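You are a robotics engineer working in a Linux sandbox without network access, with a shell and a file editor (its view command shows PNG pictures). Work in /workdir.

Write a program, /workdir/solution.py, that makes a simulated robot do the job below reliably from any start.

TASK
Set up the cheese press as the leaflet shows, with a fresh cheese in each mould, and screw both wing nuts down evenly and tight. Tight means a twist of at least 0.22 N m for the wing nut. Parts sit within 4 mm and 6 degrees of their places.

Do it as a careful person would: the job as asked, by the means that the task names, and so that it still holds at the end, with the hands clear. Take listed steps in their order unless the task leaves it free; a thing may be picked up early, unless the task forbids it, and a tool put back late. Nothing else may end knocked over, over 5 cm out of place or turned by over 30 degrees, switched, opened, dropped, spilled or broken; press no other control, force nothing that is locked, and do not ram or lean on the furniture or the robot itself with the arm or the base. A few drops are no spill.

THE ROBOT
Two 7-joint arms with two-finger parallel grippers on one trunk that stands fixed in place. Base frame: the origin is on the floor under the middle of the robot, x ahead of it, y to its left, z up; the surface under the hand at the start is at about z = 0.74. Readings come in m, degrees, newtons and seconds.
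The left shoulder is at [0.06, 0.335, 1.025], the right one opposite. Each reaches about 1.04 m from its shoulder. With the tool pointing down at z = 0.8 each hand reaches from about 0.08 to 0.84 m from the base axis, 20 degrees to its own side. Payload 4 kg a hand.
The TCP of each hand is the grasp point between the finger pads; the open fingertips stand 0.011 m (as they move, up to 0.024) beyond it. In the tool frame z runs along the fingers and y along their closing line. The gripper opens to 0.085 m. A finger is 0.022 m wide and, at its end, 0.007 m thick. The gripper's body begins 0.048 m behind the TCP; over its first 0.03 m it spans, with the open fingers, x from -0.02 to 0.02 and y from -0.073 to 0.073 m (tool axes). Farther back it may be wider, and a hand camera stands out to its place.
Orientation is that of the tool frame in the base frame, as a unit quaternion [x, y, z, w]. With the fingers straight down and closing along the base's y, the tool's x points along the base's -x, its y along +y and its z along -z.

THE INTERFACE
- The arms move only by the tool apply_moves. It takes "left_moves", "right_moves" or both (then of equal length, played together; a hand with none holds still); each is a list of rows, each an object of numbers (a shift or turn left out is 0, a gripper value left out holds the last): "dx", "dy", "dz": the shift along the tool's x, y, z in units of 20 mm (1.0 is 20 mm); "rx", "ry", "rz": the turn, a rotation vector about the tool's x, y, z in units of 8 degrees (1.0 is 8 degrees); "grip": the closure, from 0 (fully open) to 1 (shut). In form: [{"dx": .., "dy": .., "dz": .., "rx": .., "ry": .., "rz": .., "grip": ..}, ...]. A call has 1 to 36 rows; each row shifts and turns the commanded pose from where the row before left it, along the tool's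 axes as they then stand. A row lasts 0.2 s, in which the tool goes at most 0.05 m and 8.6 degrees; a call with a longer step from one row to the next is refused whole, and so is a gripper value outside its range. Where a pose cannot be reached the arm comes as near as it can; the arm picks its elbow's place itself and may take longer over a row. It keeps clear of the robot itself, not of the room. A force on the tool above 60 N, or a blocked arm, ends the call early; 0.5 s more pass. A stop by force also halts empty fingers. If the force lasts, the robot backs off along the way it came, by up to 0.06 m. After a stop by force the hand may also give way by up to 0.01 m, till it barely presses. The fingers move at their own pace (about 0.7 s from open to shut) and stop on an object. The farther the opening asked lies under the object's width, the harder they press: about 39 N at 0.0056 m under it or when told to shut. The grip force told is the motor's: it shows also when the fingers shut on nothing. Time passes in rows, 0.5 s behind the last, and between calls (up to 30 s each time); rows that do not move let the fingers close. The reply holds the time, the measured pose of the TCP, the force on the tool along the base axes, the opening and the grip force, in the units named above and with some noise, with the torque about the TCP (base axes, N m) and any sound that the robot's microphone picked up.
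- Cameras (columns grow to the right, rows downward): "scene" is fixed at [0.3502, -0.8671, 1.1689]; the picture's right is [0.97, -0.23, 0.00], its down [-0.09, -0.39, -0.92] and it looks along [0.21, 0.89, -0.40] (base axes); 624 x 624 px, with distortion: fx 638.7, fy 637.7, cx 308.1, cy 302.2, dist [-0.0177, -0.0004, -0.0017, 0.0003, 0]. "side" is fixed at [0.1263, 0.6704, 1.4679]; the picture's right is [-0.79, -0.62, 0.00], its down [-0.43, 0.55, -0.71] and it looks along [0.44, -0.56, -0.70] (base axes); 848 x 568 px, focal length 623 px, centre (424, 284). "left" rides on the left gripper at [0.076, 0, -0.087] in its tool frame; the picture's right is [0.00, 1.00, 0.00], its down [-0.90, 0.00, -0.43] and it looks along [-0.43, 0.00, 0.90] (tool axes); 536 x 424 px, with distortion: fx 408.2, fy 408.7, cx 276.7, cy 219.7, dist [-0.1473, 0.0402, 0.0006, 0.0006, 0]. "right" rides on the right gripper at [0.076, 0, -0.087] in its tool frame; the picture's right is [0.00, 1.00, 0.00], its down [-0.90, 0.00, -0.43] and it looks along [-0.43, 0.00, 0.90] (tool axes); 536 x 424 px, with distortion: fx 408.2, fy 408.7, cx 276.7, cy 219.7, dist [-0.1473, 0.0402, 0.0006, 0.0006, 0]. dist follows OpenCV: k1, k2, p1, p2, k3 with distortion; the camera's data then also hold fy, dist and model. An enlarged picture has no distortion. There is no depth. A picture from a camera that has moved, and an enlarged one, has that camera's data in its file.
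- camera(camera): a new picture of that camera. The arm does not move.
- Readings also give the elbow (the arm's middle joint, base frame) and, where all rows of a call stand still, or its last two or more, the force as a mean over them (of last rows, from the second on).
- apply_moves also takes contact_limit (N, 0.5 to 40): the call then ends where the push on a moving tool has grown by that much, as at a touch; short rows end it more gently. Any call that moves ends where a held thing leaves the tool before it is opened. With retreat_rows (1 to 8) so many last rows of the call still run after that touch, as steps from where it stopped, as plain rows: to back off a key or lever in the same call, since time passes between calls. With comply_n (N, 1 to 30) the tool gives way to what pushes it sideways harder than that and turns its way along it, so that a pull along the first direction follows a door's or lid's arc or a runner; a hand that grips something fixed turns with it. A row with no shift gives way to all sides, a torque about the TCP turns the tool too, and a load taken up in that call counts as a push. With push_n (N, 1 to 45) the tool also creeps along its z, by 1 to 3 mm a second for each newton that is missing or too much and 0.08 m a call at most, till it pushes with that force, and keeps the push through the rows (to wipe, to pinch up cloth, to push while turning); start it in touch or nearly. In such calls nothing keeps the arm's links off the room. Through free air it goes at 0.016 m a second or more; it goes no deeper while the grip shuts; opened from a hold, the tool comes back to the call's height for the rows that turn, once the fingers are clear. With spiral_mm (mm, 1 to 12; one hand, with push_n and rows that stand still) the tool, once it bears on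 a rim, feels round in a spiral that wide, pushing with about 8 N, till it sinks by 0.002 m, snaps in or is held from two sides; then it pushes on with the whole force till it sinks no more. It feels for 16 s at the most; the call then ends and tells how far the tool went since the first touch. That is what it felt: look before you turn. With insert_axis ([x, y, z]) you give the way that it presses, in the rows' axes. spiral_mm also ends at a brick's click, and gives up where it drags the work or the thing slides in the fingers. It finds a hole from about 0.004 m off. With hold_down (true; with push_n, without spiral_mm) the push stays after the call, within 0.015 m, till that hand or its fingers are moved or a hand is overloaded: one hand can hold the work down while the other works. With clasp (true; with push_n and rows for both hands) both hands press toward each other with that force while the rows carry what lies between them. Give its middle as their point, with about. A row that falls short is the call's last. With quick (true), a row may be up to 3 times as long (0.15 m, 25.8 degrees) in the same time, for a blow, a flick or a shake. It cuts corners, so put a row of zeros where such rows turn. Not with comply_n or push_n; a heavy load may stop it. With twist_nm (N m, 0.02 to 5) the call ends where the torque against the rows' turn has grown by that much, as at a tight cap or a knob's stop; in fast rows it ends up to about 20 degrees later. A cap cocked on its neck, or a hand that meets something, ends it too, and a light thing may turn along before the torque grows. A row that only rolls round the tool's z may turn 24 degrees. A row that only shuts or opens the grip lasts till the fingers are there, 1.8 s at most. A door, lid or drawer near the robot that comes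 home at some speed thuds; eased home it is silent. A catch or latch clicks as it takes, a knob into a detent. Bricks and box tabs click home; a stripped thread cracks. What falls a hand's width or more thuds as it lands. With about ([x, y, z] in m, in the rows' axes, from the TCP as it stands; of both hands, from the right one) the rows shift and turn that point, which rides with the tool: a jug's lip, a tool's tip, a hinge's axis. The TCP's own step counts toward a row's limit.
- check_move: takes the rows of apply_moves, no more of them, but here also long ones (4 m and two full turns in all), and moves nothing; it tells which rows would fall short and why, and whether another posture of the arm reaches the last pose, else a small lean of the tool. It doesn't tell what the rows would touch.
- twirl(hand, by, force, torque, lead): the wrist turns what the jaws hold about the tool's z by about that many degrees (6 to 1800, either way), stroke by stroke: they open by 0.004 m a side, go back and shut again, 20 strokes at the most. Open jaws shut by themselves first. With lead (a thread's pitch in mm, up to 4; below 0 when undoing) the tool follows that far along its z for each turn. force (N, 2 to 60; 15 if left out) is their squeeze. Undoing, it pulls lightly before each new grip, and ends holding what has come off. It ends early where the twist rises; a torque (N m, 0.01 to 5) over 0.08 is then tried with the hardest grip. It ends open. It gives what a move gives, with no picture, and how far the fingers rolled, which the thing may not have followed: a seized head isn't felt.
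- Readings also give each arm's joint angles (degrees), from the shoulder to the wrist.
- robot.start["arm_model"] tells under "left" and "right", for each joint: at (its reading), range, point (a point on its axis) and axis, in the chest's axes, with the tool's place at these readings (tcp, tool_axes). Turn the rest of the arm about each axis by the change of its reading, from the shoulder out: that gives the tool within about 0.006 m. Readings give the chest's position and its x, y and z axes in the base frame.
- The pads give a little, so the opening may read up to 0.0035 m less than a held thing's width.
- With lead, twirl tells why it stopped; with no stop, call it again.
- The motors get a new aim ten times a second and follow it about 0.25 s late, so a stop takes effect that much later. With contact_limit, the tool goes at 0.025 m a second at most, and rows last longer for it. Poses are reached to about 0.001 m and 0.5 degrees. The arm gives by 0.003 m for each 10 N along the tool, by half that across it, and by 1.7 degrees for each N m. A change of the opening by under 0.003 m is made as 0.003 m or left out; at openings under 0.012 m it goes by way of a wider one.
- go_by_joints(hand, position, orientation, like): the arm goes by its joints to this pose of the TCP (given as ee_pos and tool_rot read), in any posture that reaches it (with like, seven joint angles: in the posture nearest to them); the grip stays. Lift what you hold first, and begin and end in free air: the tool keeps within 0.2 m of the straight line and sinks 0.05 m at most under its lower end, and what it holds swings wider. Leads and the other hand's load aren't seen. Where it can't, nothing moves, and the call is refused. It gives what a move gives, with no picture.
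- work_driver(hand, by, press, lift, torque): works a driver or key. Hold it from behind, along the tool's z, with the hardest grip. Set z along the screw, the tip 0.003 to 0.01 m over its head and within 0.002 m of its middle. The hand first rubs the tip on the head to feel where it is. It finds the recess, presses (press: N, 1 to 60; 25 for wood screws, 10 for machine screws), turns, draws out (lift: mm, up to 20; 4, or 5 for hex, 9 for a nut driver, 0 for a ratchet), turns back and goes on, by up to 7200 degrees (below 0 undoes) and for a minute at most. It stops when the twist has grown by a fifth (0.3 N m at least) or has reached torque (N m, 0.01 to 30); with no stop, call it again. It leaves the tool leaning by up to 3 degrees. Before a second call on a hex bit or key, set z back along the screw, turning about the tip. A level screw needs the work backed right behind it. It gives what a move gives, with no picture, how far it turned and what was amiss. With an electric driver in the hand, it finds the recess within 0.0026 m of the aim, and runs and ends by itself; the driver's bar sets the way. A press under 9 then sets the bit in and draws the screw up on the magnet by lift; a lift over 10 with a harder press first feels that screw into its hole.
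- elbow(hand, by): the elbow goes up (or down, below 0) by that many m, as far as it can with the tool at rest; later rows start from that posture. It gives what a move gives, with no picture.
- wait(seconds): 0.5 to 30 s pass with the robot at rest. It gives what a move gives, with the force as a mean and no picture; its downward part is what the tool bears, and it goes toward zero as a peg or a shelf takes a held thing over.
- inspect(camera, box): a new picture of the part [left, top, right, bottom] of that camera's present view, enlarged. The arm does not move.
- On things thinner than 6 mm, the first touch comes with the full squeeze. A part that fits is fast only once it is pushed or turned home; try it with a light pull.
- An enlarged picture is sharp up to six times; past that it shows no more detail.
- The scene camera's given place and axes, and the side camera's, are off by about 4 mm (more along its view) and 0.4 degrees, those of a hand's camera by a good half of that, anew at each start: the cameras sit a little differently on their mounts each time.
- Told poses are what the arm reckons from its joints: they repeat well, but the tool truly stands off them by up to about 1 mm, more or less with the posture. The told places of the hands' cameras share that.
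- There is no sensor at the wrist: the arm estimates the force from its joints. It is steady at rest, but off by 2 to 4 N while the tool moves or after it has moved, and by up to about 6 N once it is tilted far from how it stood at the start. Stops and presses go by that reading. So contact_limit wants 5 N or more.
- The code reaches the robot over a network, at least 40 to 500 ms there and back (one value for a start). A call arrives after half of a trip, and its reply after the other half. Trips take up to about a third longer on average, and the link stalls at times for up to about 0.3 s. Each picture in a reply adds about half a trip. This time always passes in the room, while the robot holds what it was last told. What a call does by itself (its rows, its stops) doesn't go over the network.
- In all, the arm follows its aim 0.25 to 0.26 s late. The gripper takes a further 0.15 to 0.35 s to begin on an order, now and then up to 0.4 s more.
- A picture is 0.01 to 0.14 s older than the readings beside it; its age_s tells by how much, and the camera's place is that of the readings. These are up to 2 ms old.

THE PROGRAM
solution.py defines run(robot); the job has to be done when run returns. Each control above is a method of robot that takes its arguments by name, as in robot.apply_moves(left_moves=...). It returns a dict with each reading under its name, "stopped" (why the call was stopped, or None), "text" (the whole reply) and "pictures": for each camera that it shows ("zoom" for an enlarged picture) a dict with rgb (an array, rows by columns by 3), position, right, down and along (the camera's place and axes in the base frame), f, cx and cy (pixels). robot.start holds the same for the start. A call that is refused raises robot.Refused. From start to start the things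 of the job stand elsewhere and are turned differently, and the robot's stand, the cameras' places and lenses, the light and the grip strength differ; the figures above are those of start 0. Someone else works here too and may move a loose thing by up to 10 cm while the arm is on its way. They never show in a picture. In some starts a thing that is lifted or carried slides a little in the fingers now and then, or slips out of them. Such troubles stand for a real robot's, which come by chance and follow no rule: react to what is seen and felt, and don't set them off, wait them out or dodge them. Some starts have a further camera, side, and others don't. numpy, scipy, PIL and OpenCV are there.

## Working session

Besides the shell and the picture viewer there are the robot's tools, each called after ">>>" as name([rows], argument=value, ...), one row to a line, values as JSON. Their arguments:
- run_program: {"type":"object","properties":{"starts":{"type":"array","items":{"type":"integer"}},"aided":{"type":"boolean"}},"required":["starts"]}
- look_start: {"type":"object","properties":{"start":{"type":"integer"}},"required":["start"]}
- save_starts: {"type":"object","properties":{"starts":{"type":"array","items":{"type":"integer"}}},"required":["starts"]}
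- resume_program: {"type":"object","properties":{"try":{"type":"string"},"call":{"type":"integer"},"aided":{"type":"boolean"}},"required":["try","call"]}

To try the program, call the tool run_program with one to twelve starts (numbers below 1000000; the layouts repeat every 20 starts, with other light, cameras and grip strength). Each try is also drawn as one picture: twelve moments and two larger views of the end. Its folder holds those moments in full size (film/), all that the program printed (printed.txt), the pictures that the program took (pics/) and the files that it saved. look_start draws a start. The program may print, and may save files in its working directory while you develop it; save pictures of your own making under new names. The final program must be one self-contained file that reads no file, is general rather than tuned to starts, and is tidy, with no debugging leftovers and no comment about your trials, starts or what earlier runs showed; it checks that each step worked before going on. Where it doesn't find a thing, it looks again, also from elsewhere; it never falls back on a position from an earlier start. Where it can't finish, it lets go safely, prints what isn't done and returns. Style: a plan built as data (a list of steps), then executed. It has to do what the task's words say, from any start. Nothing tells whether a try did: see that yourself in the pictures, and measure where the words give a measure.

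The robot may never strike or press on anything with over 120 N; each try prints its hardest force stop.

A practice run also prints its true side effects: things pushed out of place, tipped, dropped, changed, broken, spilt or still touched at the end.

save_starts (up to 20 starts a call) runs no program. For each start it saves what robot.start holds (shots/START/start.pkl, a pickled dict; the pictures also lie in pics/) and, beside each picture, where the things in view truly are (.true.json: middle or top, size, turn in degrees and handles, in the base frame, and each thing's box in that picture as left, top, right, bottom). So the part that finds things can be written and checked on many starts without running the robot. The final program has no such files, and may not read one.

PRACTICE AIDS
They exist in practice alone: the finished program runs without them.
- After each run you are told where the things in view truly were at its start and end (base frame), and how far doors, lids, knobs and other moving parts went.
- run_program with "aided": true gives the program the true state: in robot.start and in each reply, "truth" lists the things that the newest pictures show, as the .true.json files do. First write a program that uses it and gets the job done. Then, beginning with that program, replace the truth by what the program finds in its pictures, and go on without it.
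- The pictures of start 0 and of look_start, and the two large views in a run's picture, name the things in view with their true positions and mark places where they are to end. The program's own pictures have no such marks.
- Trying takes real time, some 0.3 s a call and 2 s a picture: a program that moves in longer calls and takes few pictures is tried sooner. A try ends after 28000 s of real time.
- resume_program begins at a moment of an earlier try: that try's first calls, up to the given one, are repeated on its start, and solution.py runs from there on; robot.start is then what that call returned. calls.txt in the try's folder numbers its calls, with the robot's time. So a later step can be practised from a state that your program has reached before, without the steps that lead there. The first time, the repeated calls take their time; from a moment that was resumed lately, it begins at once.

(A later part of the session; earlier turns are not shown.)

```bash
cd /workdir; cat src/a_geometry.py src/b_parts.py
```

```text
"""Sets up the cheese press: finds every part with the hand cameras, stacks the parts in the
leaflet's order and screws both wing nuts down in turns until they are tight.

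Lengths are in metres and angles in degrees, except in the part models, which are in millimetres.
"""
import contextlib
import itertools
from collections import namedtuple

import cv2
import numpy as np
from scipy.spatial.transform import Rotation

MM = 0.001
TABLE = 0.74
X, Y, Z = np.eye(3)


class Trouble(Exception):
    """A step did not work out; it may be tried again."""


class GiveUp(Exception):
    """The job cannot go on."""


# ------------------------------------------------------------------------------------ geometry

def spin(axis, degrees):
    return cv2.Rodrigues(np.radians(degrees) * np.asarray(axis, float))[0]


def turn_of(matrix):
    """The rotation vector of a matrix, in degrees."""
    return np.degrees(Rotation.from_matrix(matrix).as_rotvec())


def wrap(angle, period=360.0):
    return (angle + period / 2) % period - period / 2


def bearing(vector):
    return np.degrees(np.arctan2(vector[1], vector[0]))


def norm(vector):
    return np.linalg.norm(vector, axis=-1)


def unit(vector):
    return vector / np.maximum(norm(vector), 1e-12)[..., None]


def level(vector):
    return np.array([vector[0], vector[1], 0.0])


class Pose:
    """A frame: its origin p and its axes, the columns of R."""

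    def __init__(self, p=(0, 0, 0), R=np.eye(3)):
        self.p, self.R = np.array(p, float), R

    @staticmethod
    def flat(x, y, z, yaw=0.0):
        return Pose((x, y, z), spin(Z, yaw))

    def __matmul__(self, other):
        return Pose(self(other.p), self.R @ other.R)

    def __call__(self, points):
        return points @ self.R.T + self.p

    def local(self, points):
        return (points - self.p) @ self.R

    def inverse(self):
        return Pose(-self.p @ self.R, self.R.T)

    def shifted(self, shift):
        return Pose(self.p + shift, self.R)

    def turned(self, vector, about=None):
        """Turned by a rotation vector in degrees, about its origin or another point."""
        R = spin(vector, 1.0)
        about = self.p if about is None else about
        return Pose(about + R @ (self.p - about), R @ self.R)

    @property
    def yaw(self):
        return bearing(self.R[:, 0])

    @property
    def tilt(self):
        return np.degrees(np.arccos(np.clip(self.R[2, 2], -1, 1)))


class Prism:
    """A convex outline drawn out along z."""

    def __init__(self, outline, low, high, pose):
        sides = np.roll(outline, -1, 0) - outline
        normals = unit(np.c_[sides[:, 1], -sides[:, 0]])
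        normals *= np.sign(((outline - outline.mean(0)) * normals).sum(1))[:, None]
        self.normals = np.vstack([np.c_[normals, np.zeros(len(normals))], Z, -Z])
        self.offsets = np.r_[(normals * outline).sum(1), high, -low]
        self.pose = pose

    def distance(self, points):
        return (self.pose.local(points) @ self.normals.T - self.offsets).max(1)

    def chord(self, points, eye):
        """The share of each line from a point to the eye that runs inside."""
        points, eye = self.pose.local(points), self.pose.local(eye)
        rate = (eye - points) @ self.normals.T
        rate[np.abs(rate) < 1e-12] = 1e-12
        cut = (self.offsets - points @ self.normals.T) / rate
        enter = np.where(rate < 0, cut, 0).max(1).clip(0)
        return (np.where(rate > 0, cut, 1).min(1) - enter).clip(0)


class Drum:
    """An upright cylinder, hollow if it has a bore."""

    def __init__(self, centre, radius, low, high, bore):
        self.centre, self.radius, self.low, self.high, self.bore = centre, radius, low, high, bore

    def distance(self, points):
        radii, heights = norm(points[:, :2] - self.centre), points[:, 2]
        return np.max([radii - self.radius, (self.bore or -1) - radii, self.low - heights, heights - self.high], 0)

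    def chord(self, points, eye):
        ray = eye - points
        rise = np.where(np.abs(ray[:, 2]) < 1e-12, 1e-12, ray[:, 2])
        ends = np.sort((np.array([self.low, self.high]) - points[:, 2:]) / rise[:, None], 1).clip(0, 1)
        start, run = points[:, :2] - self.centre, ray[:, :2]
        square = (run ** 2).sum(1) + 1e-16
        middle = -(start * run).sum(1) / square

        def inside(radius):
            half = np.sqrt((middle ** 2 - ((start ** 2).sum(1) - radius ** 2) / square).clip(0))
            return (np.minimum(middle + half, ends[:, 1]) - np.maximum(middle - half, ends[:, 0])).clip(0)

        return inside(self.radius) - inside(self.bore)


def rectangle(length, width, at=(0, 0)):
    return np.array([(-1, -1), (1, -1), (1, 1), (-1, 1)]) * (length / 2, width / 2) + at


class Shape:
    """A model in millimetres: edges to look for, solids that hide edges, and points to keep clear of."""

    def __init__(self, spacing):
        self.spacing = spacing
        self.edges = np.zeros((0, 7))
        self.skin, self.bounds = np.zeros((0, 3)), None
        self.middle = self.size = None
        self.walls, self.solids = [], []

    def add_edges(self, points, tangents, weight):
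        if weight:
            rows = np.c_[points * MM, np.broadcast_to(tangents, points.shape), np.full(len(points), weight)]
            self.edges = np.vstack([self.edges, rows])

    def line(self, start, end, weight=1.0, pose=Pose()):
        start, end = pose(np.array(start, float)), pose(np.array(end, float))
        count = max(1, round(norm(end - start) / self.spacing))
        self.add_edges(start + (end - start) * ((np.arange(count) + 0.5) / count)[:, None], unit(end - start), weight)
        return self

    def loop(self, outline, z, weight=1.0, pose=Pose()):
        for a, b in zip(outline, np.roll(outline, -1, 0)):
            self.line((*a, z), (*b, z), weight, pose)
        return self

    def ring(self, radius, z, weight=1.0, at=(0, 0)):
        angle = np.linspace(0, 2 * np.pi, max(16, round(2 * np.pi * radius / self.spacing)), endpoint=False)
        c, s = np.cos(angle), np.sin(angle)
        self.add_edges(np.c_[at[0] + radius * c, at[1] + radius * s, z + 0 * c], np.c_[-s, c, 0 * c], weight)
        return self

    def prism(self, outline, low, high, top=1.0, foot=0.4, pose=Pose()):
        outline = np.array(outline, float)
        self.solids.append(Prism(outline * MM, low * MM, high * MM, Pose(pose.p * MM, pose.R)))
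        self.loop(outline, high, top, pose).loop(outline, low, foot, pose)
        for corner in outline:
            self.line((*corner, low), (*corner, high), min(top, foot), pose)
        rim = np.vstack([np.linspace(a, b, int(norm(b - a) / 5) + 1, endpoint=False)
                         for a, b in zip(outline, np.roll(outline, -1, 0))])
        grid = np.mgrid[rim[:, 0].min():rim[:, 0].max():7, rim[:, 1].min():rim[:, 1].max():7].reshape(2, -1).T
        face = [q for q in grid if cv2.pointPolygonTest(outline.astype(np.float32), tuple(q), False) > 0]
        self.add_skin(rim, low, high, face, pose)
        return self

    def block(self, length, width, low, high, weight=1.0, at=(0, 0)):
        """A wooden block with its edges chamfered by 2 mm."""
        self.prism(rectangle(length, width, at), low + 2, high - 2, top=weight, foot=weight / 2)
        return self.prism(rectangle(length - 4, width - 4, at), high - 2, high, top=weight / 2, foot=0)

    def drum(self, radius, low, high, top=1.0, foot=0.4, side=0.7, bore=0.0, at=(0, 0)):
        self.solids.append(Drum(np.array(at) * MM, radius * MM, low * MM, high * MM, bore * MM))
        self.ring(radius, high, top, at).ring(radius, low, foot, at)
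        if side:
            count = max(1, round((high - low) / self.spacing))
            heights = low + (high - low) * (np.arange(count) + 0.5) / count
            self.walls.append((np.array(at) * MM, radius * MM, heights * MM, side))
        circles = []
        for r in np.arange(radius, bore, -6):
            angle = np.linspace(0, 2 * np.pi, int(r * 1.4) + 4, endpoint=False)
            circles.append(np.c_[np.cos(angle), np.sin(angle)] * r + at)
        self.add_skin(circles[0], low, high, np.vstack(circles), Pose())
        return self

    def add_skin(self, rim, low, high, face, pose):
        layers = [np.c_[rim, np.full(len(rim), z)] for z in np.linspace(low, high, int((high - low) / 12) + 2)]
        layers.append(np.c_[np.reshape(face, (-1, 2)), np.full(len(face), high)])
        self.skin = np.vstack([self.skin, pose(np.vstack(layers)) * MM])
        self.bounds = np.array([self.skin.min(0), self.skin.max(0)])
        self.middle, self.size = self.bounds.mean(0), np.ptp(self.bounds, axis=0)

    def outline(self, eye):
        """Points, tangents and weights of the edges, with the round walls' outlines as seen from eye."""
        rows = [self.edges]
        for centre, radius, heights, weight in self.walls:
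            distance = norm(eye[:2] - centre)
            if distance > 1.5 * radius:
                for sign in (-1, 1):
                    angle = np.radians(bearing(eye[:2] - centre)) + sign * np.arccos(radius / distance)
                    x, y = centre + radius * np.array([np.cos(angle), np.sin(angle)])
                    rows.append(np.array([(x, y, z, 0, 0, 1, weight) for z in heights]))
        rows = np.vstack(rows)
        return rows[:, :3], rows[:, 3:6], rows[:, 6]

    def may_hide(self, points, eye):
        """Whether the box round the shape meets the box round the lines of sight, up to the shape's top."""
        if not len(self.skin):
            return bool(self.solids)
        low, high = self.bounds
        tops = points + (eye - points) * ((high[2] - points[:, 2:]) / (eye[2] - points[:, 2:])).clip(0, 1)
        ends = np.vstack([points, tops if eye[2] > high[2] else eye])
        return (ends.min(0) < high).all() and (ends.max(0) > low).all()

    def distance(self, points):
        """How far the nearest of the points is from the shape, below 0 if it is inside."""
        return min(solid.distance(points).min() for solid in self.solids)

    def depth_inside(self, points, eye):
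        """How far the line of sight from each point runs through this shape."""
        return sum(solid.chord(points, eye) for solid in self.solids) * norm(eye - points)


# --------------------------------------------------------------------------------------- parts

STACK, ROD = 0.046, 0.115
RODS = np.outer((-1, 1), ROD * X)
ROD_TOP = 0.158
WING = [(7.5, 2), (18, 5), (24, 14), (23, 22), (16, 23), (7.5, 11.6)]
THREAD_PITCH = 0.00125


def base_shape():
    shape = Shape(5).block(290, 136, 0, 26)
    shape.spacing = 2.5
    for at in itertools.product((-55, 55), (-54, 54)):
        shape.block(28, 10, 24, 34, 0.7, at)
    for side in (-1, 1):
        shape.block(10, 36, 24, 34, 0.7, (side * 97.5, 0))
        shape.drum(7, 26, 33, top=0, foot=0, side=0, at=(side * 115, 0))
        shape.drum(4, 33, 157, top=0, foot=0, side=0.6, at=(side * 115, 0)).ring(3, 158, 1.0, (side * 115, 0))
    return shape


def pan_shape():
    shape = Shape(4).prism(rectangle(182, 94), 1, 3, top=0, foot=0.3)
    for side in (-1, 1):
        shape.prism(rectangle(182, 2, (0, side * 46)), 3, 19, top=0, foot=0)
        shape.prism(rectangle(2, 90, (side * 90, 0)), 3, 19, top=0, foot=0)
    return shape.loop(rectangle(182, 94), 19).loop(rectangle(178, 90), 19, 0.6).loop(rectangle(178, 90), 3, 0.6)


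def board_shape():
    shape = Shape(3.5).prism(rectangle(173, 85), 0, 8)
    for x in (-46, 46):
        shape.drum(35, 8, 13, top=0.8, foot=0.4, side=0, bore=32, at=(x, 0))
        shape.ring(32, 13, 0.8, (x, 0)).ring(32, 8, 0.4, (x, 0))
    return shape.drum(7, 8, 35, top=0.5, foot=0.3, side=0.5).ring(6, 36, 0.5)


def bar_shape():
    shape = Shape(4).prism(rectangle(276, 34), 0, 20)
    shape.spacing = 1.3
    return shape.ring(5.2, 20, 1.0, (-115, 0)).ring(5.2, 20, 1.0, (115, 0))


def nut_shape():
    shape = Shape(1.3).drum(9, 0, 10.6, bore=4.2, foot=0.7).ring(4.2, 10.6)
    for side in (-1, 1):
        shape.prism(np.array(WING) * (side, 1), -2, 2, top=1, foot=1, pose=Pose(R=spin(X, 90)))
    return shape


def rest_shape():
    shape = Shape(2.5).block(92, 44, 0, 8)
    for x in (-25, 25):
        shape.drum(8.5, 8, 17, top=0, foot=0, side=0, at=(x, 0)).drum(3, 17, 22, top=0.6, foot=0, side=0, at=(x, 0))
    return shape


def leaflet_shape():
    shape = Shape(7).line((-210, 0, 1), (210, 0, 1))
    card = Pose(R=spin(X, 63))
    shape.prism(rectangle(420, 297, (0, 148.5)), -2, 0, top=0, foot=0, pose=card)
    for x in (-210, 210):
        shape.line((x, 0, 0), (x, 297, 0), 1.0, card)
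    return shape


# How a part's frame sits over the table in the ways that it may rest. A nut may lie on its hub with
# its wings level, or have rolled onto one wing tip, or have slumped onto both.
UPRIGHT = Pose()
ON_POST = Pose((0, 0, 0.017))
NUT_LYING = Pose((0, -0.011, 0.009), spin(X, -90))
NUT_ROLLED = Pose(NUT_LYING.p, NUT_LYING.R)
NUT_SLUMPED = Pose((0, -0.0096, 0.013), spin(X, -119.5))

# A colour is brightness, red over green and green over blue, in logs and relative to the table.
Colour = namedtuple("Colour", "mean spread spots")


class Kind:
    """A sort of thing. Its period is the turn after which it looks the same, or 0 if it is round; its rests
    are how it is laid out, and its tumbles how else it may lie after a fall."""

    def __init__(self, name, shape, period, colours=(), rests=(UPRIGHT,), tilts=()):
        self.name, self.shape, self.period, self.colours, self.rests = name, shape, period, colours, rests
        self.tumbles = [self.tipped(tilt) for tilt in tilts]

    def tipped(self, tilt):
        R = spin(X, -tilt)
        return Pose((0, -(R @ self.shape.middle)[1], -(self.shape.skin @ R[2]).min()), R)


def spots_round(radius, z, at=(0, 0)):
    return [(at[0] + radius * np.cos(a), at[1] + radius * np.sin(a), z) for a in np.arange(8) * np.pi / 4]


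def spots_over(xs, ys, z):
    return list(itertools.product(xs, ys, [z]))


ORANGE = (0.14, 0.135, 0.16), (0.25, 0.06, 0.11)
DARK_WOOD = (-0.45, 0.19, 0.0), (0.3, 0.1, 0.17)
BLACK = (-1.9, 0.35, 0.1), (0.6, 0.4, 0.5)
WHITE = (0.6, -0.2, -0.28), (0.45, 0.1, 0.12)
BRASS = (-0.25, 0.13, 1.2), (0.95, 0.17, 0.58)
BARE_TABLE = (-0.1, 0.02, 0.02), (0.4, 0.09, 0.1)

BASE = Kind("base", base_shape(), 180, [
    Colour(*ORANGE, spots_over((-130, -80, -30, 30, 80, 130), (-55, -30, 30, 55), 26)),
    Colour(*DARK_WOOD, spots_over((-55, 55), (-54, 54), 34) + spots_over((-97.5, 97.5), (0,), 34))])
PAN = Kind("whey pan", pan_shape(), 180, [
    Colour((0.4, -0.15, -0.27), (0.6, 0.17, 0.15), spots_over((-75, -40, 0, 40, 75), (-30, 0, 30), 4))])
BOARD = Kind("draining board", board_shape(), 180, [
    Colour((0.48, -0.02, 0.01), (0.25, 0.07, 0.09), spots_over((-78, -46, -18, 18, 46, 78), (-35, -5, 5, 35), 8))])
MOULD = Kind("mould", Shape(2.5).drum(30, 0, 50, bore=27.6).ring(27.6, 50).ring(27.6, 0, 0.4), 0, [
    Colour((0.5, -0.2, -0.28), (0.55, 0.12, 0.15), spots_round(27.5, 50))], tilts=(30, 60, 90))
CHEESE = Kind("cheese", Shape(2.5).drum(25.5, 2, 42, top=0.6).drum(23, 42, 44, foot=0, side=0), 0, [
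    Colour((0.7, -0.13, 0.04), (0.25, 0.08, 0.11), spots_round(17, 44) + spots_round(7, 44))], tilts=(30, 60, 90))
FOLLOWER = Kind("follower", Shape(2).drum(26, 0, 12).drum(8, 12, 29, top=0.5).ring(6, 31), 0, [
    Colour((0.42, 0.0, 0.05), (0.2, 0.05, 0.08), spots_round(19, 12)), Colour(*BARE_TABLE, spots_round(36, 0))],
    tilts=(30, 60, 90, 112, 135, 160))
PUSHER = Kind("pusher block", Shape(2).drum(19, 0, 30, bore=9.5).ring(9.5, 30), 0, [
    Colour(*DARK_WOOD, spots_round(14, 30)), Colour(*BLACK, spots_round(3, 30)), Colour(*BARE_TABLE, spots_round(34, 0))],
    tilts=(30, 60, 90))
BAR = Kind("crossbar", bar_shape(), 180, [
    Colour(*ORANGE, spots_over((-130, -90, -45, 0, 45, 90, 130), (-9, 9), 20)),
    Colour((-1.2, 0.3, 0.3), (0.8, 0.4, 0.5), spots_over((-115, 115), (0,), 20))], tilts=(90,))
WASHER = Kind("washer", Shape(1.3).drum(14, 0, 4, bore=4.5).ring(4.5, 4), 0, [
    Colour((0.4, -0.16, -0.26), (0.65, 0.17, 0.14), spots_round(9, 4))], (ON_POST, UPRIGHT), (30, 60))
NUT = Kind("wing nut", nut_shape(), 180, [
    Colour(*BRASS, spots_over((-18, 18), (0,), 15) + spots_over((-14, -7, 7, 14), (0,), 8.5))],
    (NUT_LYING, NUT_SLUMPED, UPRIGHT))
REST = Kind("washer rest", rest_shape(), 180)
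LEAFLET = Kind("leaflet", leaflet_shape(), 360, [
    Colour(*WHITE, spots_over(range(-200, 201, 25), (6,), 4)),
    Colour(*BARE_TABLE, spots_over((-225, 225), (5, 10), 4) + spots_over((-150, -50, 50, 150), (-10,), 4))])
ROD_END = Kind("rod", Shape(0.8).drum(4, -28, -1, top=0.3, foot=0, side=0.5).ring(3, 0), 0)


# ------------------------------------------------------------------------------- the hand's body

FULL_OPENING = 0.0853
PAD_HALF = 0.011
WRIST = 0.3094


def fingertip(opening):
    """How far the fingertips stand beyond the TCP."""
    return np.sqrt(0.057 ** 2 - max(opening / 2 - 0.0063, 0) ** 2) - 0.033


def hand_boxes(opening):
    """Boxes (lowest and highest corner, tool frame) that cover the hand; the first two are the pads."""
    half, tip = opening / 2, fingertip(opening)
    fingers = [((-PAD_HALF, half, tip - 0.0375), (PAD_HALF, half + 0.007, tip)),
               ((-0.008, half + 0.007, tip - 0.041), (0.008, half + 0.0135, tip - 0.007)),
               ((-0.019, half, -0.048), (0.019, half + 0.029, tip - 0.039)),
               ((-0.019, 0.0, -0.1), (0.019, 0.063 + 0.26 * half, -0.045))]
    boxes = []
    for low, high in fingers:
        boxes += [(low, high), ((low[0], -high[1], low[2]), (high[0], -low[1], high[2]))]
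    return np.array(boxes + [((-0.038, -0.038, -0.135), (0.038, 0.038, -0.078)),
                             ((-0.054, -0.018, -0.125), (-0.03, 0.018, -0.081)),
                             ((0.03, -0.016, -0.12), (0.099, 0.016, -0.082)),
                             ((-0.046, -0.046, -0.172), (0.078, 0.046, -0.133)),
                             ((-0.048, -0.048, -0.35), (0.048, 0.048, -0.17))])


BOX_MARGINS = np.array([1, 1, 1.5, 1.5, 3, 3, 5, 5, 6, 6, 7, 10, 18]) * MM


def finger_shape(opening):
    """The fingers as they block the hand camera's view."""
    shape = Shape(1)
    for low, high in hand_boxes(opening)[:8]:
        outline = rectangle(*(high - low + 0.0016)[:2], (high + low)[:2] / 2)
        shape.solids.append(Prism(outline, low[2], high[2] + 0.0008, Pose()))
    return shape


def pad_strips(opening):
    """The light strips on the pads' sides that face the camera."""
    shape, half, tip = Shape(1.2), opening / MM / 2, fingertip(opening) / MM
    for side in (-1, 1):
        inner, outer = side * (half + 1.4), side * (half + 6.5)
        outline = (inner, 3.2), (outer, 3.2), (outer, 37.2), (inner, 37.2)
        corners = [(11.2, y, tip - back) for y, back in outline]
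        for a, b, weight in zip(corners, np.roll(corners, -1, 0), (4, 1, 4, 1)):
            shape.line(a, b, weight)
    return shape
```

```bash
cd /workdir; cat src/c_vision.py
```

```text
# -------------------------------------------------------------------------------------- vision

Fit = namedtuple("Fit", "pose quality seen doubt")


def freedom(shifts=(), turns=(), lever=(0, 0, 0)):
    """The ways a pose may be off, each at its full range: shifts, and turns about a point lever behind it."""
    rows = [(*shift, 0, 0, 0) for shift in shifts] + [(*np.cross(np.radians(turn), lever), *turn) for turn in turns]
    return np.array(rows, float)


def displaced(pose, twist):
    return pose.turned(twist[3:]).shifted(twist[:3])


def motions(free, levers):
    return free[:, None, :3] + np.cross(np.radians(free[:, None, 3:]), levers)


def doubt_of(shape, pose, free, firmness):
    """How far the shape's edges may be off, in the mean."""
    moves = motions(free, shape.edges[:, :3] @ pose.R.T)
    metric = np.einsum("inc,jnc->ij", moves, moves) / moves.shape[1]
    return np.sqrt(np.trace(np.linalg.solve(firmness + 3 * np.eye(len(free)), metric)))


def sample(image, pixels):
    shape = pixels.shape[:-1]
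    pixels = pixels.astype(np.float32).reshape(shape[0], -1, 2)
    values = cv2.remap(image, pixels, None, cv2.INTER_LINEAR, borderMode=cv2.BORDER_REPLICATE)
    return values.reshape(shape + image.shape[2:])


def edge_field(image, floor):
    """Each pixel's edge as a vector at twice the angle of its normal, near unit length where it is clear."""
    dx, dy = (cv2.Sobel(image, -1, *order) / 8 for order in ((1, 0), (0, 1)))
    xx, yy, xy = (dx * dx).sum(2), (dy * dy).sum(2), (dx * dy).sum(2)
    return np.dstack([xx - yy, 2 * xy]) / (xx + yy + floor ** 2)[..., None]


def doubled(normals):
    return np.c_[normals[:, 0] ** 2 - normals[:, 1] ** 2, 2 * normals[:, 0] * normals[:, 1]]


def camera_pose(picture):
    u, _, v = np.linalg.svd(np.c_[picture["right"], picture["down"], picture["along"]])
    return Pose(picture["position"], u @ v)


class Sight:
    """What the camera of a picture can see from a pose; screens are the (shape, pose) pairs in its way."""

    def __init__(self, picture, camera, screens=()):
        self.camera, self.screens = camera, list(screens)
        self.focal = np.array([picture["f"], picture.get("fy", picture["f"])])
        self.centre = np.array([picture["cx"], picture["cy"]]) - 0.5
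        self.lens = picture.get("dist", np.zeros(5))
        self.size = np.array(picture["rgb"].shape[1::-1])

    def project(self, points):
        local = self.camera.local(points)
        flat = (local[..., :2] / np.maximum(local[..., 2:], 0.01)).clip(-1.3, 1.3)
        x, y = flat[..., 0], flat[..., 1]
        square = x * x + y * y
        k1, k2, p1, p2, k3 = self.lens
        bent = flat * (1 + square * (k1 + square * (k2 + square * k3)))[..., None]
        bent += np.stack([2 * p1 * x * y + p2 * (square + 2 * x * x), p1 * (square + 2 * y * y) + 2 * p2 * x * y], -1)
        return bent * self.focal + self.centre

    def framed(self, pixels, margin=4):
        return ((pixels > margin) & (pixels < self.size - 1 - margin)).all(-1)

    def shows(self, points, screens=()):
        shown = self.framed(self.project(points))
        for shape, pose in [*self.screens, *screens]:
            if not shown.any():
                break
            ends, eye = pose.local(points[shown]), pose.local(self.camera.p)
            if shape.may_hide(ends, eye):
                shown[shown] = shape.depth_inside(ends, eye) < 0.0008
        return shown


class View(Sight):
    """A sight with its picture."""

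    def __init__(self, picture, camera, screens=()):
        super().__init__(picture, camera, screens)
        self.rgb = cv2.GaussianBlur(picture["rgb"].astype(np.float32), (0, 0), 0.8)
        self.image = np.log(self.rgb + 40)
        self.floor = max(0.02, 3 * np.median(norm(cv2.Sobel(self.image, -1, 1, 0) / 8)))
        self.field = edge_field(self.image, 1.5 * self.floor)

    def colours(self):
        """The picture in the terms of a Colour: the many brown pixels give the table's own."""
        logs = np.log(self.rgb + 8)
        colours = np.dstack([logs.mean(2), -np.diff(logs, axis=2)])
        brown = ((colours > (3.9, 0.08, 0.12)) & (colours < (5.4, 0.38, 0.55))).all(2)
        return colours - (np.median(colours[brown], 0) if brown.any() else 0)


def likeness(colours, colour):
    """From 0 to 1, how well colours match, allowing for the darker, warmer light in the shade."""
    off, shade = (colours - colour.mean) / colour.spread, np.array([-0.25, 0.1, 0.12]) / colour.spread
    distance = (off ** 2).sum(-1) - (off @ shade) ** 2 / (1 + shade @ shade)
    return (1 + distance / 6) ** -3.0


class Trace:
    """The visible edges of a posed shape in one view, and how they move in it with the pose."""

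    def __init__(self, view, shape, pose, free, screens):
        points, tangents, weights = shape.outline(pose.local(view.camera.p))
        points, tangents = pose(points), tangents @ pose.R.T
        shown = view.shows(points, [(shape, pose), *screens])
        self.view, self.points, self.tangents, self.weights = view, points[shown], tangents[shown], weights[shown]
        self.origin, self.free = pose, free
        self.slack = np.hypot(0.7, 0.00025 * view.focal[0] / max(norm(view.camera.p - pose.p), 0.08))
        self.place(pose)

    def place(self, pose):
        move = pose @ self.origin.inverse()
        points, project = move(self.points), self.view.project
        self.pixels = project(points)
        self.along = unit(project(points + self.tangents @ move.R.T * 1e-4) - self.pixels)
        self.normals = self.along[:, ::-1] * (1, -1)
        self.flow = (project(points + 0.01 * motions(self.free, points - pose.p)) - self.pixels) / 0.01
        self.slopes = (self.flow * self.normals).sum(2).T

    def firmness(self, shares=1.0):
        return (self.slopes.T * self.weights * shares) @ self.slopes / (3 * self.slack ** 2)

    def vote(self, steps, blur):
        """For each trial step in the free ways, the weight of the edges that land on an edge of the picture."""
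        field = cv2.GaussianBlur(self.view.field, (0, 0), blur)
        keep = slice(None, None, len(self.weights) // 250 + 1)
        pixels = self.pixels[keep] + np.tensordot(steps, self.flow[:, keep], 1)
        return (sample(field, pixels) * doubled(self.normals[keep])).sum(2) @ self.weights[keep] * keep.step

    def match(self, window):
        """The distance in pixels from each edge to the nearest clear one in the picture, and how clear that is."""
        offsets = np.arange(-2 * window - 1, 2 * window + 1.1, 0.5)
        across = self.pixels[:, None] + offsets[:, None] * self.normals[:, None]
        profile = sum(sample(self.view.image, across + t * self.along[:, None]) for t in (-2, -1, 0, 1, 2)) / 5
        step = norm(profile[:, 2:] - profile[:, :-2])
        left, middle, right = step[:, :-2], step[:, 1:-1], step[:, 2:]
        clear = middle ** 2 / (middle ** 2 + self.view.floor ** 2) * ((middle >= left) & (middle > right))
        clear *= np.sqrt(middle / (middle.max(1, keepdims=True) + 1e-9))
        best = (clear * np.exp(-0.5 * (offsets[2:-2] / window) ** 2)).argmax(1)
        at = np.arange(len(best)), best
        fraction = (left[at] - right[at]) / np.minimum(left[at] - 2 * middle[at] + right[at], -1e-9) / 2
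        return offsets[2:-2][best] + 0.5 * fraction.clip(-1, 1), clear[at]


def trial_steps(slopes, weights):
    """A grid over the free ways, dense where they move the edges much, and its spacing in pixels."""
    strengths, ways = np.linalg.eigh((slopes.T * weights) @ slopes / weights.sum())
    spans, spacing = np.sqrt(strengths.clip(0)), 1.0
    while np.prod(2 * np.round(spans / spacing) + 1) > 4000:
        spacing *= 1.2
    counts = np.round(spans / spacing).astype(int)
    axes = [np.arange(-n, n + 1) / max(n, 1) for n in counts]
    return np.stack(np.meshgrid(*axes), -1).reshape(-1, len(axes)) @ ways.T, spacing


def settle(views, shape, guess, free, screens, step, window):
    """Draws the shape's edges onto the pictures' edges, from the guess moved by step."""
    traces = [Trace(view, shape, displaced(guess, step @ free), free, screens) for view in views]
    traces = [trace for trace in traces if len(trace.weights)]
    if not traces:
        return Fit(guess, 0.0, 0.0, np.inf)
    for narrowing in (1.0, 0.7, 0.5, 0.3, 0.0, 0.0, 0.0):
        firmness, pull, hits = 0.0, -3.0 * step, 0.0
        for trace in traces:
            trace.place(displaced(guess, step @ free))
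            width = max(trace.slack, narrowing * window)
            gaps, clear = trace.match(width + 0.5)
            shares = clear / (1 + (gaps / width / 1.5) ** 2) ** 2
            firmness += trace.firmness(shares)
            pull += (trace.slopes.T * trace.weights * shares) @ gaps / (3 * trace.slack ** 2)
            hits += (trace.weights * clear) @ np.exp(-0.5 * (gaps / trace.slack) ** 2)
        step = step + np.linalg.solve(firmness + 3 * np.eye(len(free)), pull)
    seen = sum(trace.weights.sum() for trace in traces)
    return Fit(displaced(guess, step @ free), hits / (seen + 3), seen / shape.edges[:, 6].sum(),
               doubt_of(shape, guess, free, firmness))


def fit(views, shape, guess, free, screens=()):
    """The pose near the guess at which the shape's edges best match the views."""
    traces = [Trace(view, shape, guess, free, screens) for view in views]
    traces = [trace for trace in traces if len(trace.weights) > 5]
    if not traces:
        return Fit(guess, 0.0, 0.0, np.inf)
    steps, spacing = trial_steps(np.vstack([t.slopes for t in traces]), np.hstack([t.weights for t in traces]))
    votes = sum(trace.vote(steps, 0.6 * spacing) for trace in traces)
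    views = [trace.view for trace in traces]
    fits = [settle(views, shape, guess, free, screens, 0 * steps[0], 3.0)]
    for _ in range(3):
        step = steps[votes.argmax()]
        fits.append(settle(views, shape, guess, free, screens, step, 1.5 * spacing + 1))
        votes[np.abs((steps - step) @ traces[0].slopes.T).mean(1) < spacing + 1] = -np.inf
    return max(fits, key=lambda found: found.quality)


def on_table(kind, rest, shift, turn):
    """The freedom of a part that rests on something level."""
    return freedom([shift * X, shift * Y], [turn * Z] if kind.period or rest.tilt else [])


def anyhow(kind, pose, shift, turn):
    """The freedom of a part that lies on anything and at any tilt."""
    axes = pose.R.T[:3 if kind.period else 2]
    return freedom(shift * np.eye(3), turn * axes, -pose.R @ kind.shape.middle)


class Chart:
    """Pictures from above, redrawn on level planes, in which parts are searched all over."""

    CELL = 0.0025

    def __init__(self, views, low, high):
        self.views, self.low = views, np.array(low)
        axes = [np.arange(a, b, self.CELL) for a, b in zip(low, high)]
        self.grid = np.stack(np.meshgrid(*axes), -1)
        self.layers, self.planes = [], {}
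        for view in views:
            u, v = np.meshgrid(*(np.arange(0, n, 4) for n in view.size))
            rays = np.dstack([(np.dstack([u, v]) - view.centre) / view.focal, np.ones(u.shape)]).reshape(-1, 3)
            ends = view.camera(rays * 0.25)
            free = view.shows(ends).reshape(u.shape) | ~view.framed(view.project(ends)).reshape(u.shape)
            free = cv2.resize(cv2.erode(free.astype(np.float32), np.ones((5, 5))), tuple(map(int, view.size)))
            self.layers.append(np.dstack([cv2.GaussianBlur(view.image, (0, 0), 0.6), view.colours(), free]))

    def plane(self, z):
        """The edge field, the colours and what is seen at all, for things at height z."""
        if z not in self.planes:
            points = np.dstack([self.grid, np.full(self.grid.shape[:2], TABLE + z)])
            total = np.zeros(self.grid.shape[:2] + (6,), np.float32)
            for view, layer in zip(self.views, self.layers):
                pixels = view.project(points)
                inside = view.framed(pixels)
                if inside.any():
                    box = np.ix_(*(np.flatnonzero(inside.any(axis)) for axis in (1, 0)))
                    drawn = np.dstack([sample(part.copy(), pixels[box]) for part in (layer[..., :3], layer[..., 3:])])
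                    weight = inside[box] * drawn[..., 6] / (0.1 + norm((pixels[box] - view.centre) / view.focal) ** 2)
                    field = edge_field(drawn[..., :3].copy(), 2.2 * view.floor)
                    total[box] += np.dstack([field, drawn[..., 3:6], np.ones(weight.shape)]) * weight[..., None]
            mean = total[..., :5] / np.maximum(total[..., 5:], 1e-6)
            self.planes[z] = cv2.GaussianBlur(mean[..., :2], (0, 0), 0.7), mean[..., 2:], total[..., 5] > 0.1
        return self.planes[z]

    def gather(self, image, points, values):
        """At each cell, the sum over the points of their values times the image at their offset."""
        cells = np.round(points[:, :2] / self.CELL).astype(int)
        reach = np.abs(cells).max(0)
        stamp = np.zeros((2 * reach[1] + 1, 2 * reach[0] + 1, values.shape[1]), np.float32)
        np.add.at(stamp, tuple((cells + reach).T[::-1]), values)
        padded = cv2.copyMakeBorder(image, *map(int, reach[[1, 1, 0, 0]]), cv2.BORDER_CONSTANT)
        return cv2.matchTemplate(padded, stamp, cv2.TM_CCORR)

    def tints(self, kind, rest, raised):
        """The spots of a part's colours, each with the likeness to that colour at their height."""
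        patches = [(colour, raised(np.array(colour.spots) * MM)) for colour in kind.colours]
        if rest in kind.tumbles:
            skin = raised(kind.shape.skin)
            patches = [(kind.colours[0], skin[skin[:, 2] >= np.quantile(skin[:, 2], 0.8)])]
        for colour, spots in patches[:1] if raised.p[2] > rest.p[2] else patches:
            _, colours, known = self.plane(np.round(spots[:, 2].mean() / 0.004) * 0.004)
            yield (likeness(colours, colour) * known).astype(np.float32), spots

    def search(self, kind, rest, count, lift=0.0):
        """Places where the kind may rest in this way, so high over the table, with their scores."""
        tints = list(self.tints(kind, rest, rest.shifted(lift * Z)))
        rest = rest.shifted(lift * Z)
        points, tangents, weights = kind.shape.outline(rest.local(Z))
        shown = kind.shape.depth_inside(points, rest.local(Z)) < 0.0008
        points, tangents = rest(points), tangents @ rest.R.T
        shown &= (np.abs(tangents[:, 2]) < 0.6) & (weights >= 0.5) & (points[:, 2] < lift + 0.07)
        points, tangents, weights = points[shown], tangents[shown], weights[shown] / weights[shown].sum()
        heights = np.round(points[:, 2] / 0.004) * 0.004
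        radius = norm(points[:, :2]).max()
        period = 360 if rest.tilt else kind.period
        yaws = np.arange(0, period, np.degrees(2.4 * self.CELL / radius)) if period else [0.0]
        if kind is LEAFLET:
            yaws = np.arange(-120, -59, 2.0)
        best, best_yaw = np.zeros(self.grid.shape[:2]), np.zeros(self.grid.shape[:2])
        for yaw in yaws:
            turn = Pose(R=spin(Z, yaw))
            stamps = -doubled(unit(turn(tangents)[:, :2])) * weights[:, None]
            edges = sum(self.gather(self.plane(z)[0], turn(points[heights == z]), stamps[heights == z])
                        for z in np.unique(heights))
            tones = [self.gather(image, turn(spots), np.full((len(spots), 1), 1 / len(spots))) for image, spots in tints]
            score = edges * np.prod(np.add(tones, 0.02), 0) ** (1 / len(tones))
            best_yaw[score > best] = yaw
            best = np.maximum(best, score)
        found = []
        for _ in range(count):
            cell = np.unravel_index(best.argmax(), best.shape)
            found.append((best[cell], Pose.flat(*self.grid[cell], TABLE, best_yaw[cell]) @ rest))
            best[norm(self.grid - self.grid[cell]) < min(radius, 0.03)] = 0
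        return found
```

```bash
cd /workdir; cat src/d_arm.py
```

```text
# ---------------------------------------------------------------------------------------- arms

UPPER_ARM, FOREARM = 0.4208, 0.3143
NEAREST, FARTHEST = 0.29, 0.727
SHARPEST = np.cos(np.radians(112))
ROW_KEYS = "dx", "dy", "dz", "rx", "ry", "rz"
LET_GO = "left the tool"
SAG = 0.035
SHARES = np.linspace(0, 1, 21)
FREE_AIR = 1.14
USUAL_POSTURE = [0, 15, 0, 75, 0, 90, 0]

Load = namedtuple("Load", "thing grip pose")


class Slipped(Trouble):
    """The held part has left the fingers."""


class Short(Trouble):
    """An arm has not got to where it was sent."""

    def __init__(self, hand, gap):
        super().__init__(f"the {hand.name} arm fell {gap / MM:.0f} mm short")
        self.hand = hand


def pointing(yaw, pitch=0.0):
    """The tool pointing down; at yaw 0 its camera is toward the robot, and pitch raises the camera."""
    return spin(Z, yaw) @ spin(Y, pitch) @ np.diag([-1.0, 1.0, -1.0])


def yaw_and_lean(R):
    lean = unit(np.array([R[1, 2], -R[0, 2], 0])) * np.degrees(np.arccos(min(-R[2, 2], 1)))
    return bearing(-(spin(lean, -1) @ R)[:, 0]), lean


class Hand:
    """One arm with its gripper and camera; aim is the pose that it was last told to hold."""

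    def __init__(self, robot, name, side):
        self.robot, self.name, self.side = robot, name, side
        self.shoulder = np.array(robot.start["chest position"]) + (0.06, 0.335 * side, 0)
        self.lens = robot.start["pictures"][name]
        self.load, self.parked = None, False
        self.read(robot.start)
        self.resync()
        self.told_mount = self.mount = self.pose.inverse() @ camera_pose(self.lens)

    def read(self, reply):
        position, turn, self.force, self.torque, self.opening, self.squeeze, joints = (
            np.array(reply[f"{self.name}_{key}"])
            for key in ("ee_pos", "tool_rot", "ft_force", "ft_torque", "grip_width", "finger_force", "joint angles"))
        self.pose, self.wrist_roll = Pose(position, Rotation.from_quat(turn).as_matrix()), -self.side * joints[6]
        self.wrist_flipped = abs(joints[4]) > 100 and joints[5] < 0

    def resync(self):
        self.aim, self.landings = self.pose, 1

    @property
    def downward(self):
        return (-self.aim.R[2]).tolist()

    def arm(self, pose):
        """The line from the shoulder to the wrist."""
        return pose.p - WRIST * pose.R[:, 2] - self.shoulder

    def heading(self, pose):
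        """The wrist's roll: 0 with the camera away from the shoulder. It cannot pass through 180."""
        return wrap(yaw_and_lean(pose.R)[0] - bearing(self.arm(pose)) - 180)

    def turn_to(self, goal):
        present = self.wrist_roll + wrap(self.heading(self.aim) - self.wrist_roll)
        return self.heading(goal) - present + wrap(bearing(self.arm(goal)) - bearing(self.arm(self.aim)))

    def forearm(self, pose):
        """The forearm's direction with the elbow up."""
        arm = self.arm(pose)
        reach = np.clip(norm(arm), NEAREST, FARTHEST)
        dip = np.degrees(np.arccos((reach ** 2 + FOREARM ** 2 - UPPER_ARM ** 2) / (2 * reach * FOREARM)))
        return spin(unit(np.array([-arm[1], arm[0], 0])), dip) @ unit(arm)

    def strain(self, pose):
        """How awkward a pose is for the arm; infinite if it is out of safe reach."""
        arm, across = self.arm(pose), -self.side * pose.p[1]
        reach = np.sqrt(arm @ arm)
        ahead = 0.19 if -self.side * arm[1] > 0.22 else 0.1
        if not NEAREST + 0.006 < reach < FARTHEST - 0.006 or pose.R[2, 2] > -0.42 or across > 0.22 or arm[0] < ahead:
            return np.inf
        heading = abs(self.heading(pose))
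        if heading > 150 or self.forearm(pose) @ pose.R[:, 2] < SHARPEST + 0.04:
            return np.inf
        return (heading / 150) ** 4 + max(0, reach - 0.69) / 0.04 + max(0, 0.36 - reach) / 0.1 + 2 * max(0, across)

    def leaned(self, pose, pivot=None):
        """The pose, leaned just as far as it takes for the wrist to reach it and to bend to it."""
        for _ in range(25):
            arm, forearm = self.arm(pose), self.forearm(pose)
            excess = norm(arm) - np.clip(norm(arm), NEAREST, FARTHEST)
            overbent = SHARPEST - forearm @ pose.R[:, 2]
            if abs(excess) > 0.0002:
                pose = pose.turned(-unit(np.cross(Z, arm)) * np.clip(150 * excess, -4, 4), pivot)
            elif overbent > 0.002:
                pose = pose.turned(unit(np.cross(pose.R[:, 2], forearm)) * 35 * overbent, pivot)
            else:
                break
        return pose

    def line(self, start, goal, turn=None):
        """The pose at any share of the straight way, on which the yaw changes by about turn."""
        (yaw, lean), (goal_yaw, goal_lean) = yaw_and_lean(start.R), yaw_and_lean(goal.R)
        turn = wrap(goal_yaw - yaw) if turn is None else turn + wrap(goal_yaw - yaw - turn)
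        return lambda t: Pose(start.p + t * (goal.p - start.p),
                              spin(lean + t * (goal_lean - lean), 1) @ pointing(yaw + t * turn))

    def way(self, start, goal, turn=None, step=0.04, detour=np.zeros((len(SHARES), 3))):
        """Poses along the straight line or a detour from it, eased at both ends and at most step apart."""
        line = self.line(start, goal, turn)

        def at(t):
            return self.leaned(line(t).shifted([np.interp(t, SHARES, offsets) for offsets in detour.T]))

        poses = [at(t) for t in SHARES]
        progress = np.cumsum([0] + [max(norm(b.p - a.p) / step, norm(turn_of(a.R.T @ b.R)) / 7.5, 1e-9)
                                    for a, b in zip(poses, poses[1:])])
        strides = np.ones(int(progress[-1] + 2) if progress[-1] > 0.5 else 1)
        strides[[0, -1]] = 0.5
        return [at(t) for t in np.interp(np.cumsum(strides) / strides.sum() * progress[-1], progress, SHARES)]

    def send(self, rows, **limits):
        reply = self.robot.apply_moves(**{self.name + "_moves": rows}, **limits)
        self.read(reply)
        self.parked = False
        stopped = reply["stopped"]
        if stopped:
            self.resync()
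        if self.load and (LET_GO in (stopped or "") or not self.holds(self.load.grip.jaws.width)):
            raise Slipped(f"the {self.load.thing.kind.name} slipped out of the fingers")
        return stopped

    def holds(self, width):
        return max(width - 0.006, width / 3) < self.opening < width + 0.004

    def play(self, poses, opening=None, **limits):
        """Goes through the poses; tells whether one of the limits ended the move early."""
        for first in range(0, len(poses), 36):
            part, rows = poses[first:first + 36], []
            for before, after in zip([self.aim] + part, part):
                step = before.inverse() @ after
                values = np.round(np.r_[step.p / 0.02, turn_of(step.R) / 8], 6)
                rows.append({key: float(value) for key, value in zip(ROW_KEYS, values)})
            if opening is not None:
                rows[0]["grip"] = float(1 - opening / FULL_OPENING)
            stopped = self.send(rows, **limits)
            if stopped and LET_GO in stopped:
                return self.move(poses[-1], **limits)
            if stopped and not limits:
                raise Trouble(f"the {self.name} arm stopped: {stopped}")
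            if stopped:
                return True
            self.settle_on(part[-1], limits)
        return False

    def settle_on(self, aim, limits):
        """Follows the pose that the arm is holding, which shows in where it lands in free air."""
        self.aim = aim
        off, twist = self.pose.p - aim.p, turn_of(self.pose.R @ aim.R.T)
        if "push_n" in limits:
            self.resync()
        elif norm(off) > 0.006 or norm(twist) > 3:
            self.resync()
            raise Short(self, norm(off))
        elif not limits:
            self.landings = min(self.landings + 1, 5)
            self.aim = aim.turned(twist / self.landings).shifted(off / self.landings)

    def move(self, goal, step=0.04, **limits):
        return self.play(self.way(self.aim, goal, step=step), **limits)

    def rise(self, height, step=0.012):
        self.move(self.aim.shifted(height * Z), step)

    def unwind(self):
        """Goes up as well as it can, and there by its joints into the usual posture."""
        for _ in range(8):
            if self.pose.p[2] < FREE_AIR - 0.02:
                with contextlib.suppress(Short):
                    self.rise(FREE_AIR - self.aim.p[2], 0.03)
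        place = dict(position=[0.42, 0.33 * self.side, FREE_AIR], orientation=[1.0, 0.0, 0.0, 0.0])
        self.read(self.robot.go_by_joints(hand=self.name, like=USUAL_POSTURE, **place))
        self.resync()
        self.parked = False

    def feel(self, goal, limit=6):
        """Comes down onto the goal, gently at the end; tells how far from it something held the hand up."""
        height = max(0, self.aim.p[2] - goal.p[2])
        poses = [self.aim, goal.shifted(height * Z), goal.shifted(min(height, 0.009) * Z), goal]
        ways = [self.way(a, b, step=step) for a, b, step in zip(poses, poses[1:], (0.005, 0.005, 0.002))]
        touched = self.play(sum(ways, []), contact_limit=limit)
        return norm(self.pose.p - goal.p) if touched else self.pose.p[2] - goal.p[2]

    def wriggle(self):
        """Presses straight down and feels round in a spiral till the held part sinks."""
        self.send([{}, {}], push_n=5, spiral_mm=4, insert_axis=self.downward)
        self.resync()

    def screw_on(self, degrees):
        """Turns the held nut onto its thread, and off again unless it then holds against a light pull."""
        hub, steps = self.aim(self.load.pose.p), np.linspace(0, degrees, 17)[1:]
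        self.play([self.aim.turned(-step * Z, hub) for step in steps], push_n=4, insert_axis=self.downward)
        start = self.aim
        self.play([start.shifted(lift * MM * Z) for lift in (1, 2, 3, 4, 4)], contact_limit=15)
        if self.pose.p[2] > start.p[2] + 0.0016:
            self.play([self.aim.turned(step * Z, hub) for step in steps])
            raise Trouble("the wing nut has not taken on its thread")
        self.play([start.shifted(MM * Z)], contact_limit=15)

    def roll(self, degrees, pace):
        """The poses of a roll about the tool's own axis, clockwise as seen from above."""
        count = max(1, int(np.ceil(abs(degrees) / pace)))
        return [self.aim @ Pose(R=spin(Z, degrees * n / count)) for n in range(1, count + 1)]

    def open_to(self, opening):
        self.send([{"grip": float(1 - opening / FULL_OPENING)}])

    def grasp(self, jaws):
        """Shuts the fingers on a part; on a soft one a little tighter each time, till they just bear."""
        for tighter in (0, 0.0004, 0.0008, 0.0012) if jaws.squeeze else (0,):
            if tighter:
                self.open_to(jaws.width + 0.004)
            self.open_to(jaws.squeeze - tighter)
            self.send([{}] * 3)
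            if self.squeeze > 1.9:
                return self.holds(jaws.width)
        return False

    def clearance(self, tool, obstacles, floor, opening=None):
        """The room that the hand and its load have to spare at a pose."""
        gaps = obstacles.gaps(tool, hand_boxes(opening or self.opening), floor) - BOX_MARGINS
        if self.load:
            shape = self.load.thing.kind.shape
            sagging = shape.bounds - np.outer((1, 0), SAG * shape.size[0] * Z)
            gaps = np.r_[gaps, obstacles.gaps(tool @ self.load.pose, sagging[None], floor)]
        return gaps.min()

    def raised(self, tool, obstacles, floor, spare, opening=None):
        """The pose, raised just as far as it takes to have so much room to spare."""
        while (short := spare - self.clearance(self.leaned(tool), obstacles, floor, opening)) > 0:
            if tool.p[2] > 1.25:
                raise Trouble(f"there is no clear way for the {self.name} hand")
            tool = tool.shifted(np.clip(short + 0.0005, 0.002, 0.02) * Z)
        return tool

    def in_the_way(self, tool, opening=None):
        """What blocks the camera's view: the fingers, and the load if there is one."""
        screens = [(finger_shape(opening or self.opening), tool)]
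        return screens + [(self.load.thing.kind.shape, tool @ self.load.pose)] if self.load else screens

    def look(self, box=None):
        """A view from the hand's camera, enlarged if a box is given, and the tool's pose for it."""
        reply = self.robot.inspect(camera=self.name, box=box) if box else self.robot.camera(camera=self.name)
        picture, = reply["pictures"].values()
        tool = camera_pose(picture) @ self.told_mount.inverse()
        return View(picture, tool @ self.mount, self.in_the_way(tool)), tool

    def calibrate(self):
        """Finds where the camera truly sits from how it sees the hand's own pads."""
        offsets = []
        for opening in (0.045, 0.035, 0.025, 0.04, 0.03):
            self.open_to(opening)
            view, _ = self.look(box=[170, 225, 384, 395])
            view.camera, view.screens = self.told_mount, []
            found = fit([view], pad_strips(self.opening), Pose(), freedom(0.008 * np.eye(3)))
            if found.quality > 0.6:
                offsets.append(found.pose.p)
            if len(offsets) >= 2 and norm(offsets[-1] - offsets[-2]) < 0.0008:
                self.mount = self.told_mount.shifted(-np.mean(offsets[-2:], 0))
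                return
        raise Trouble(f"the {self.name} camera does not make out its own fingers")
```

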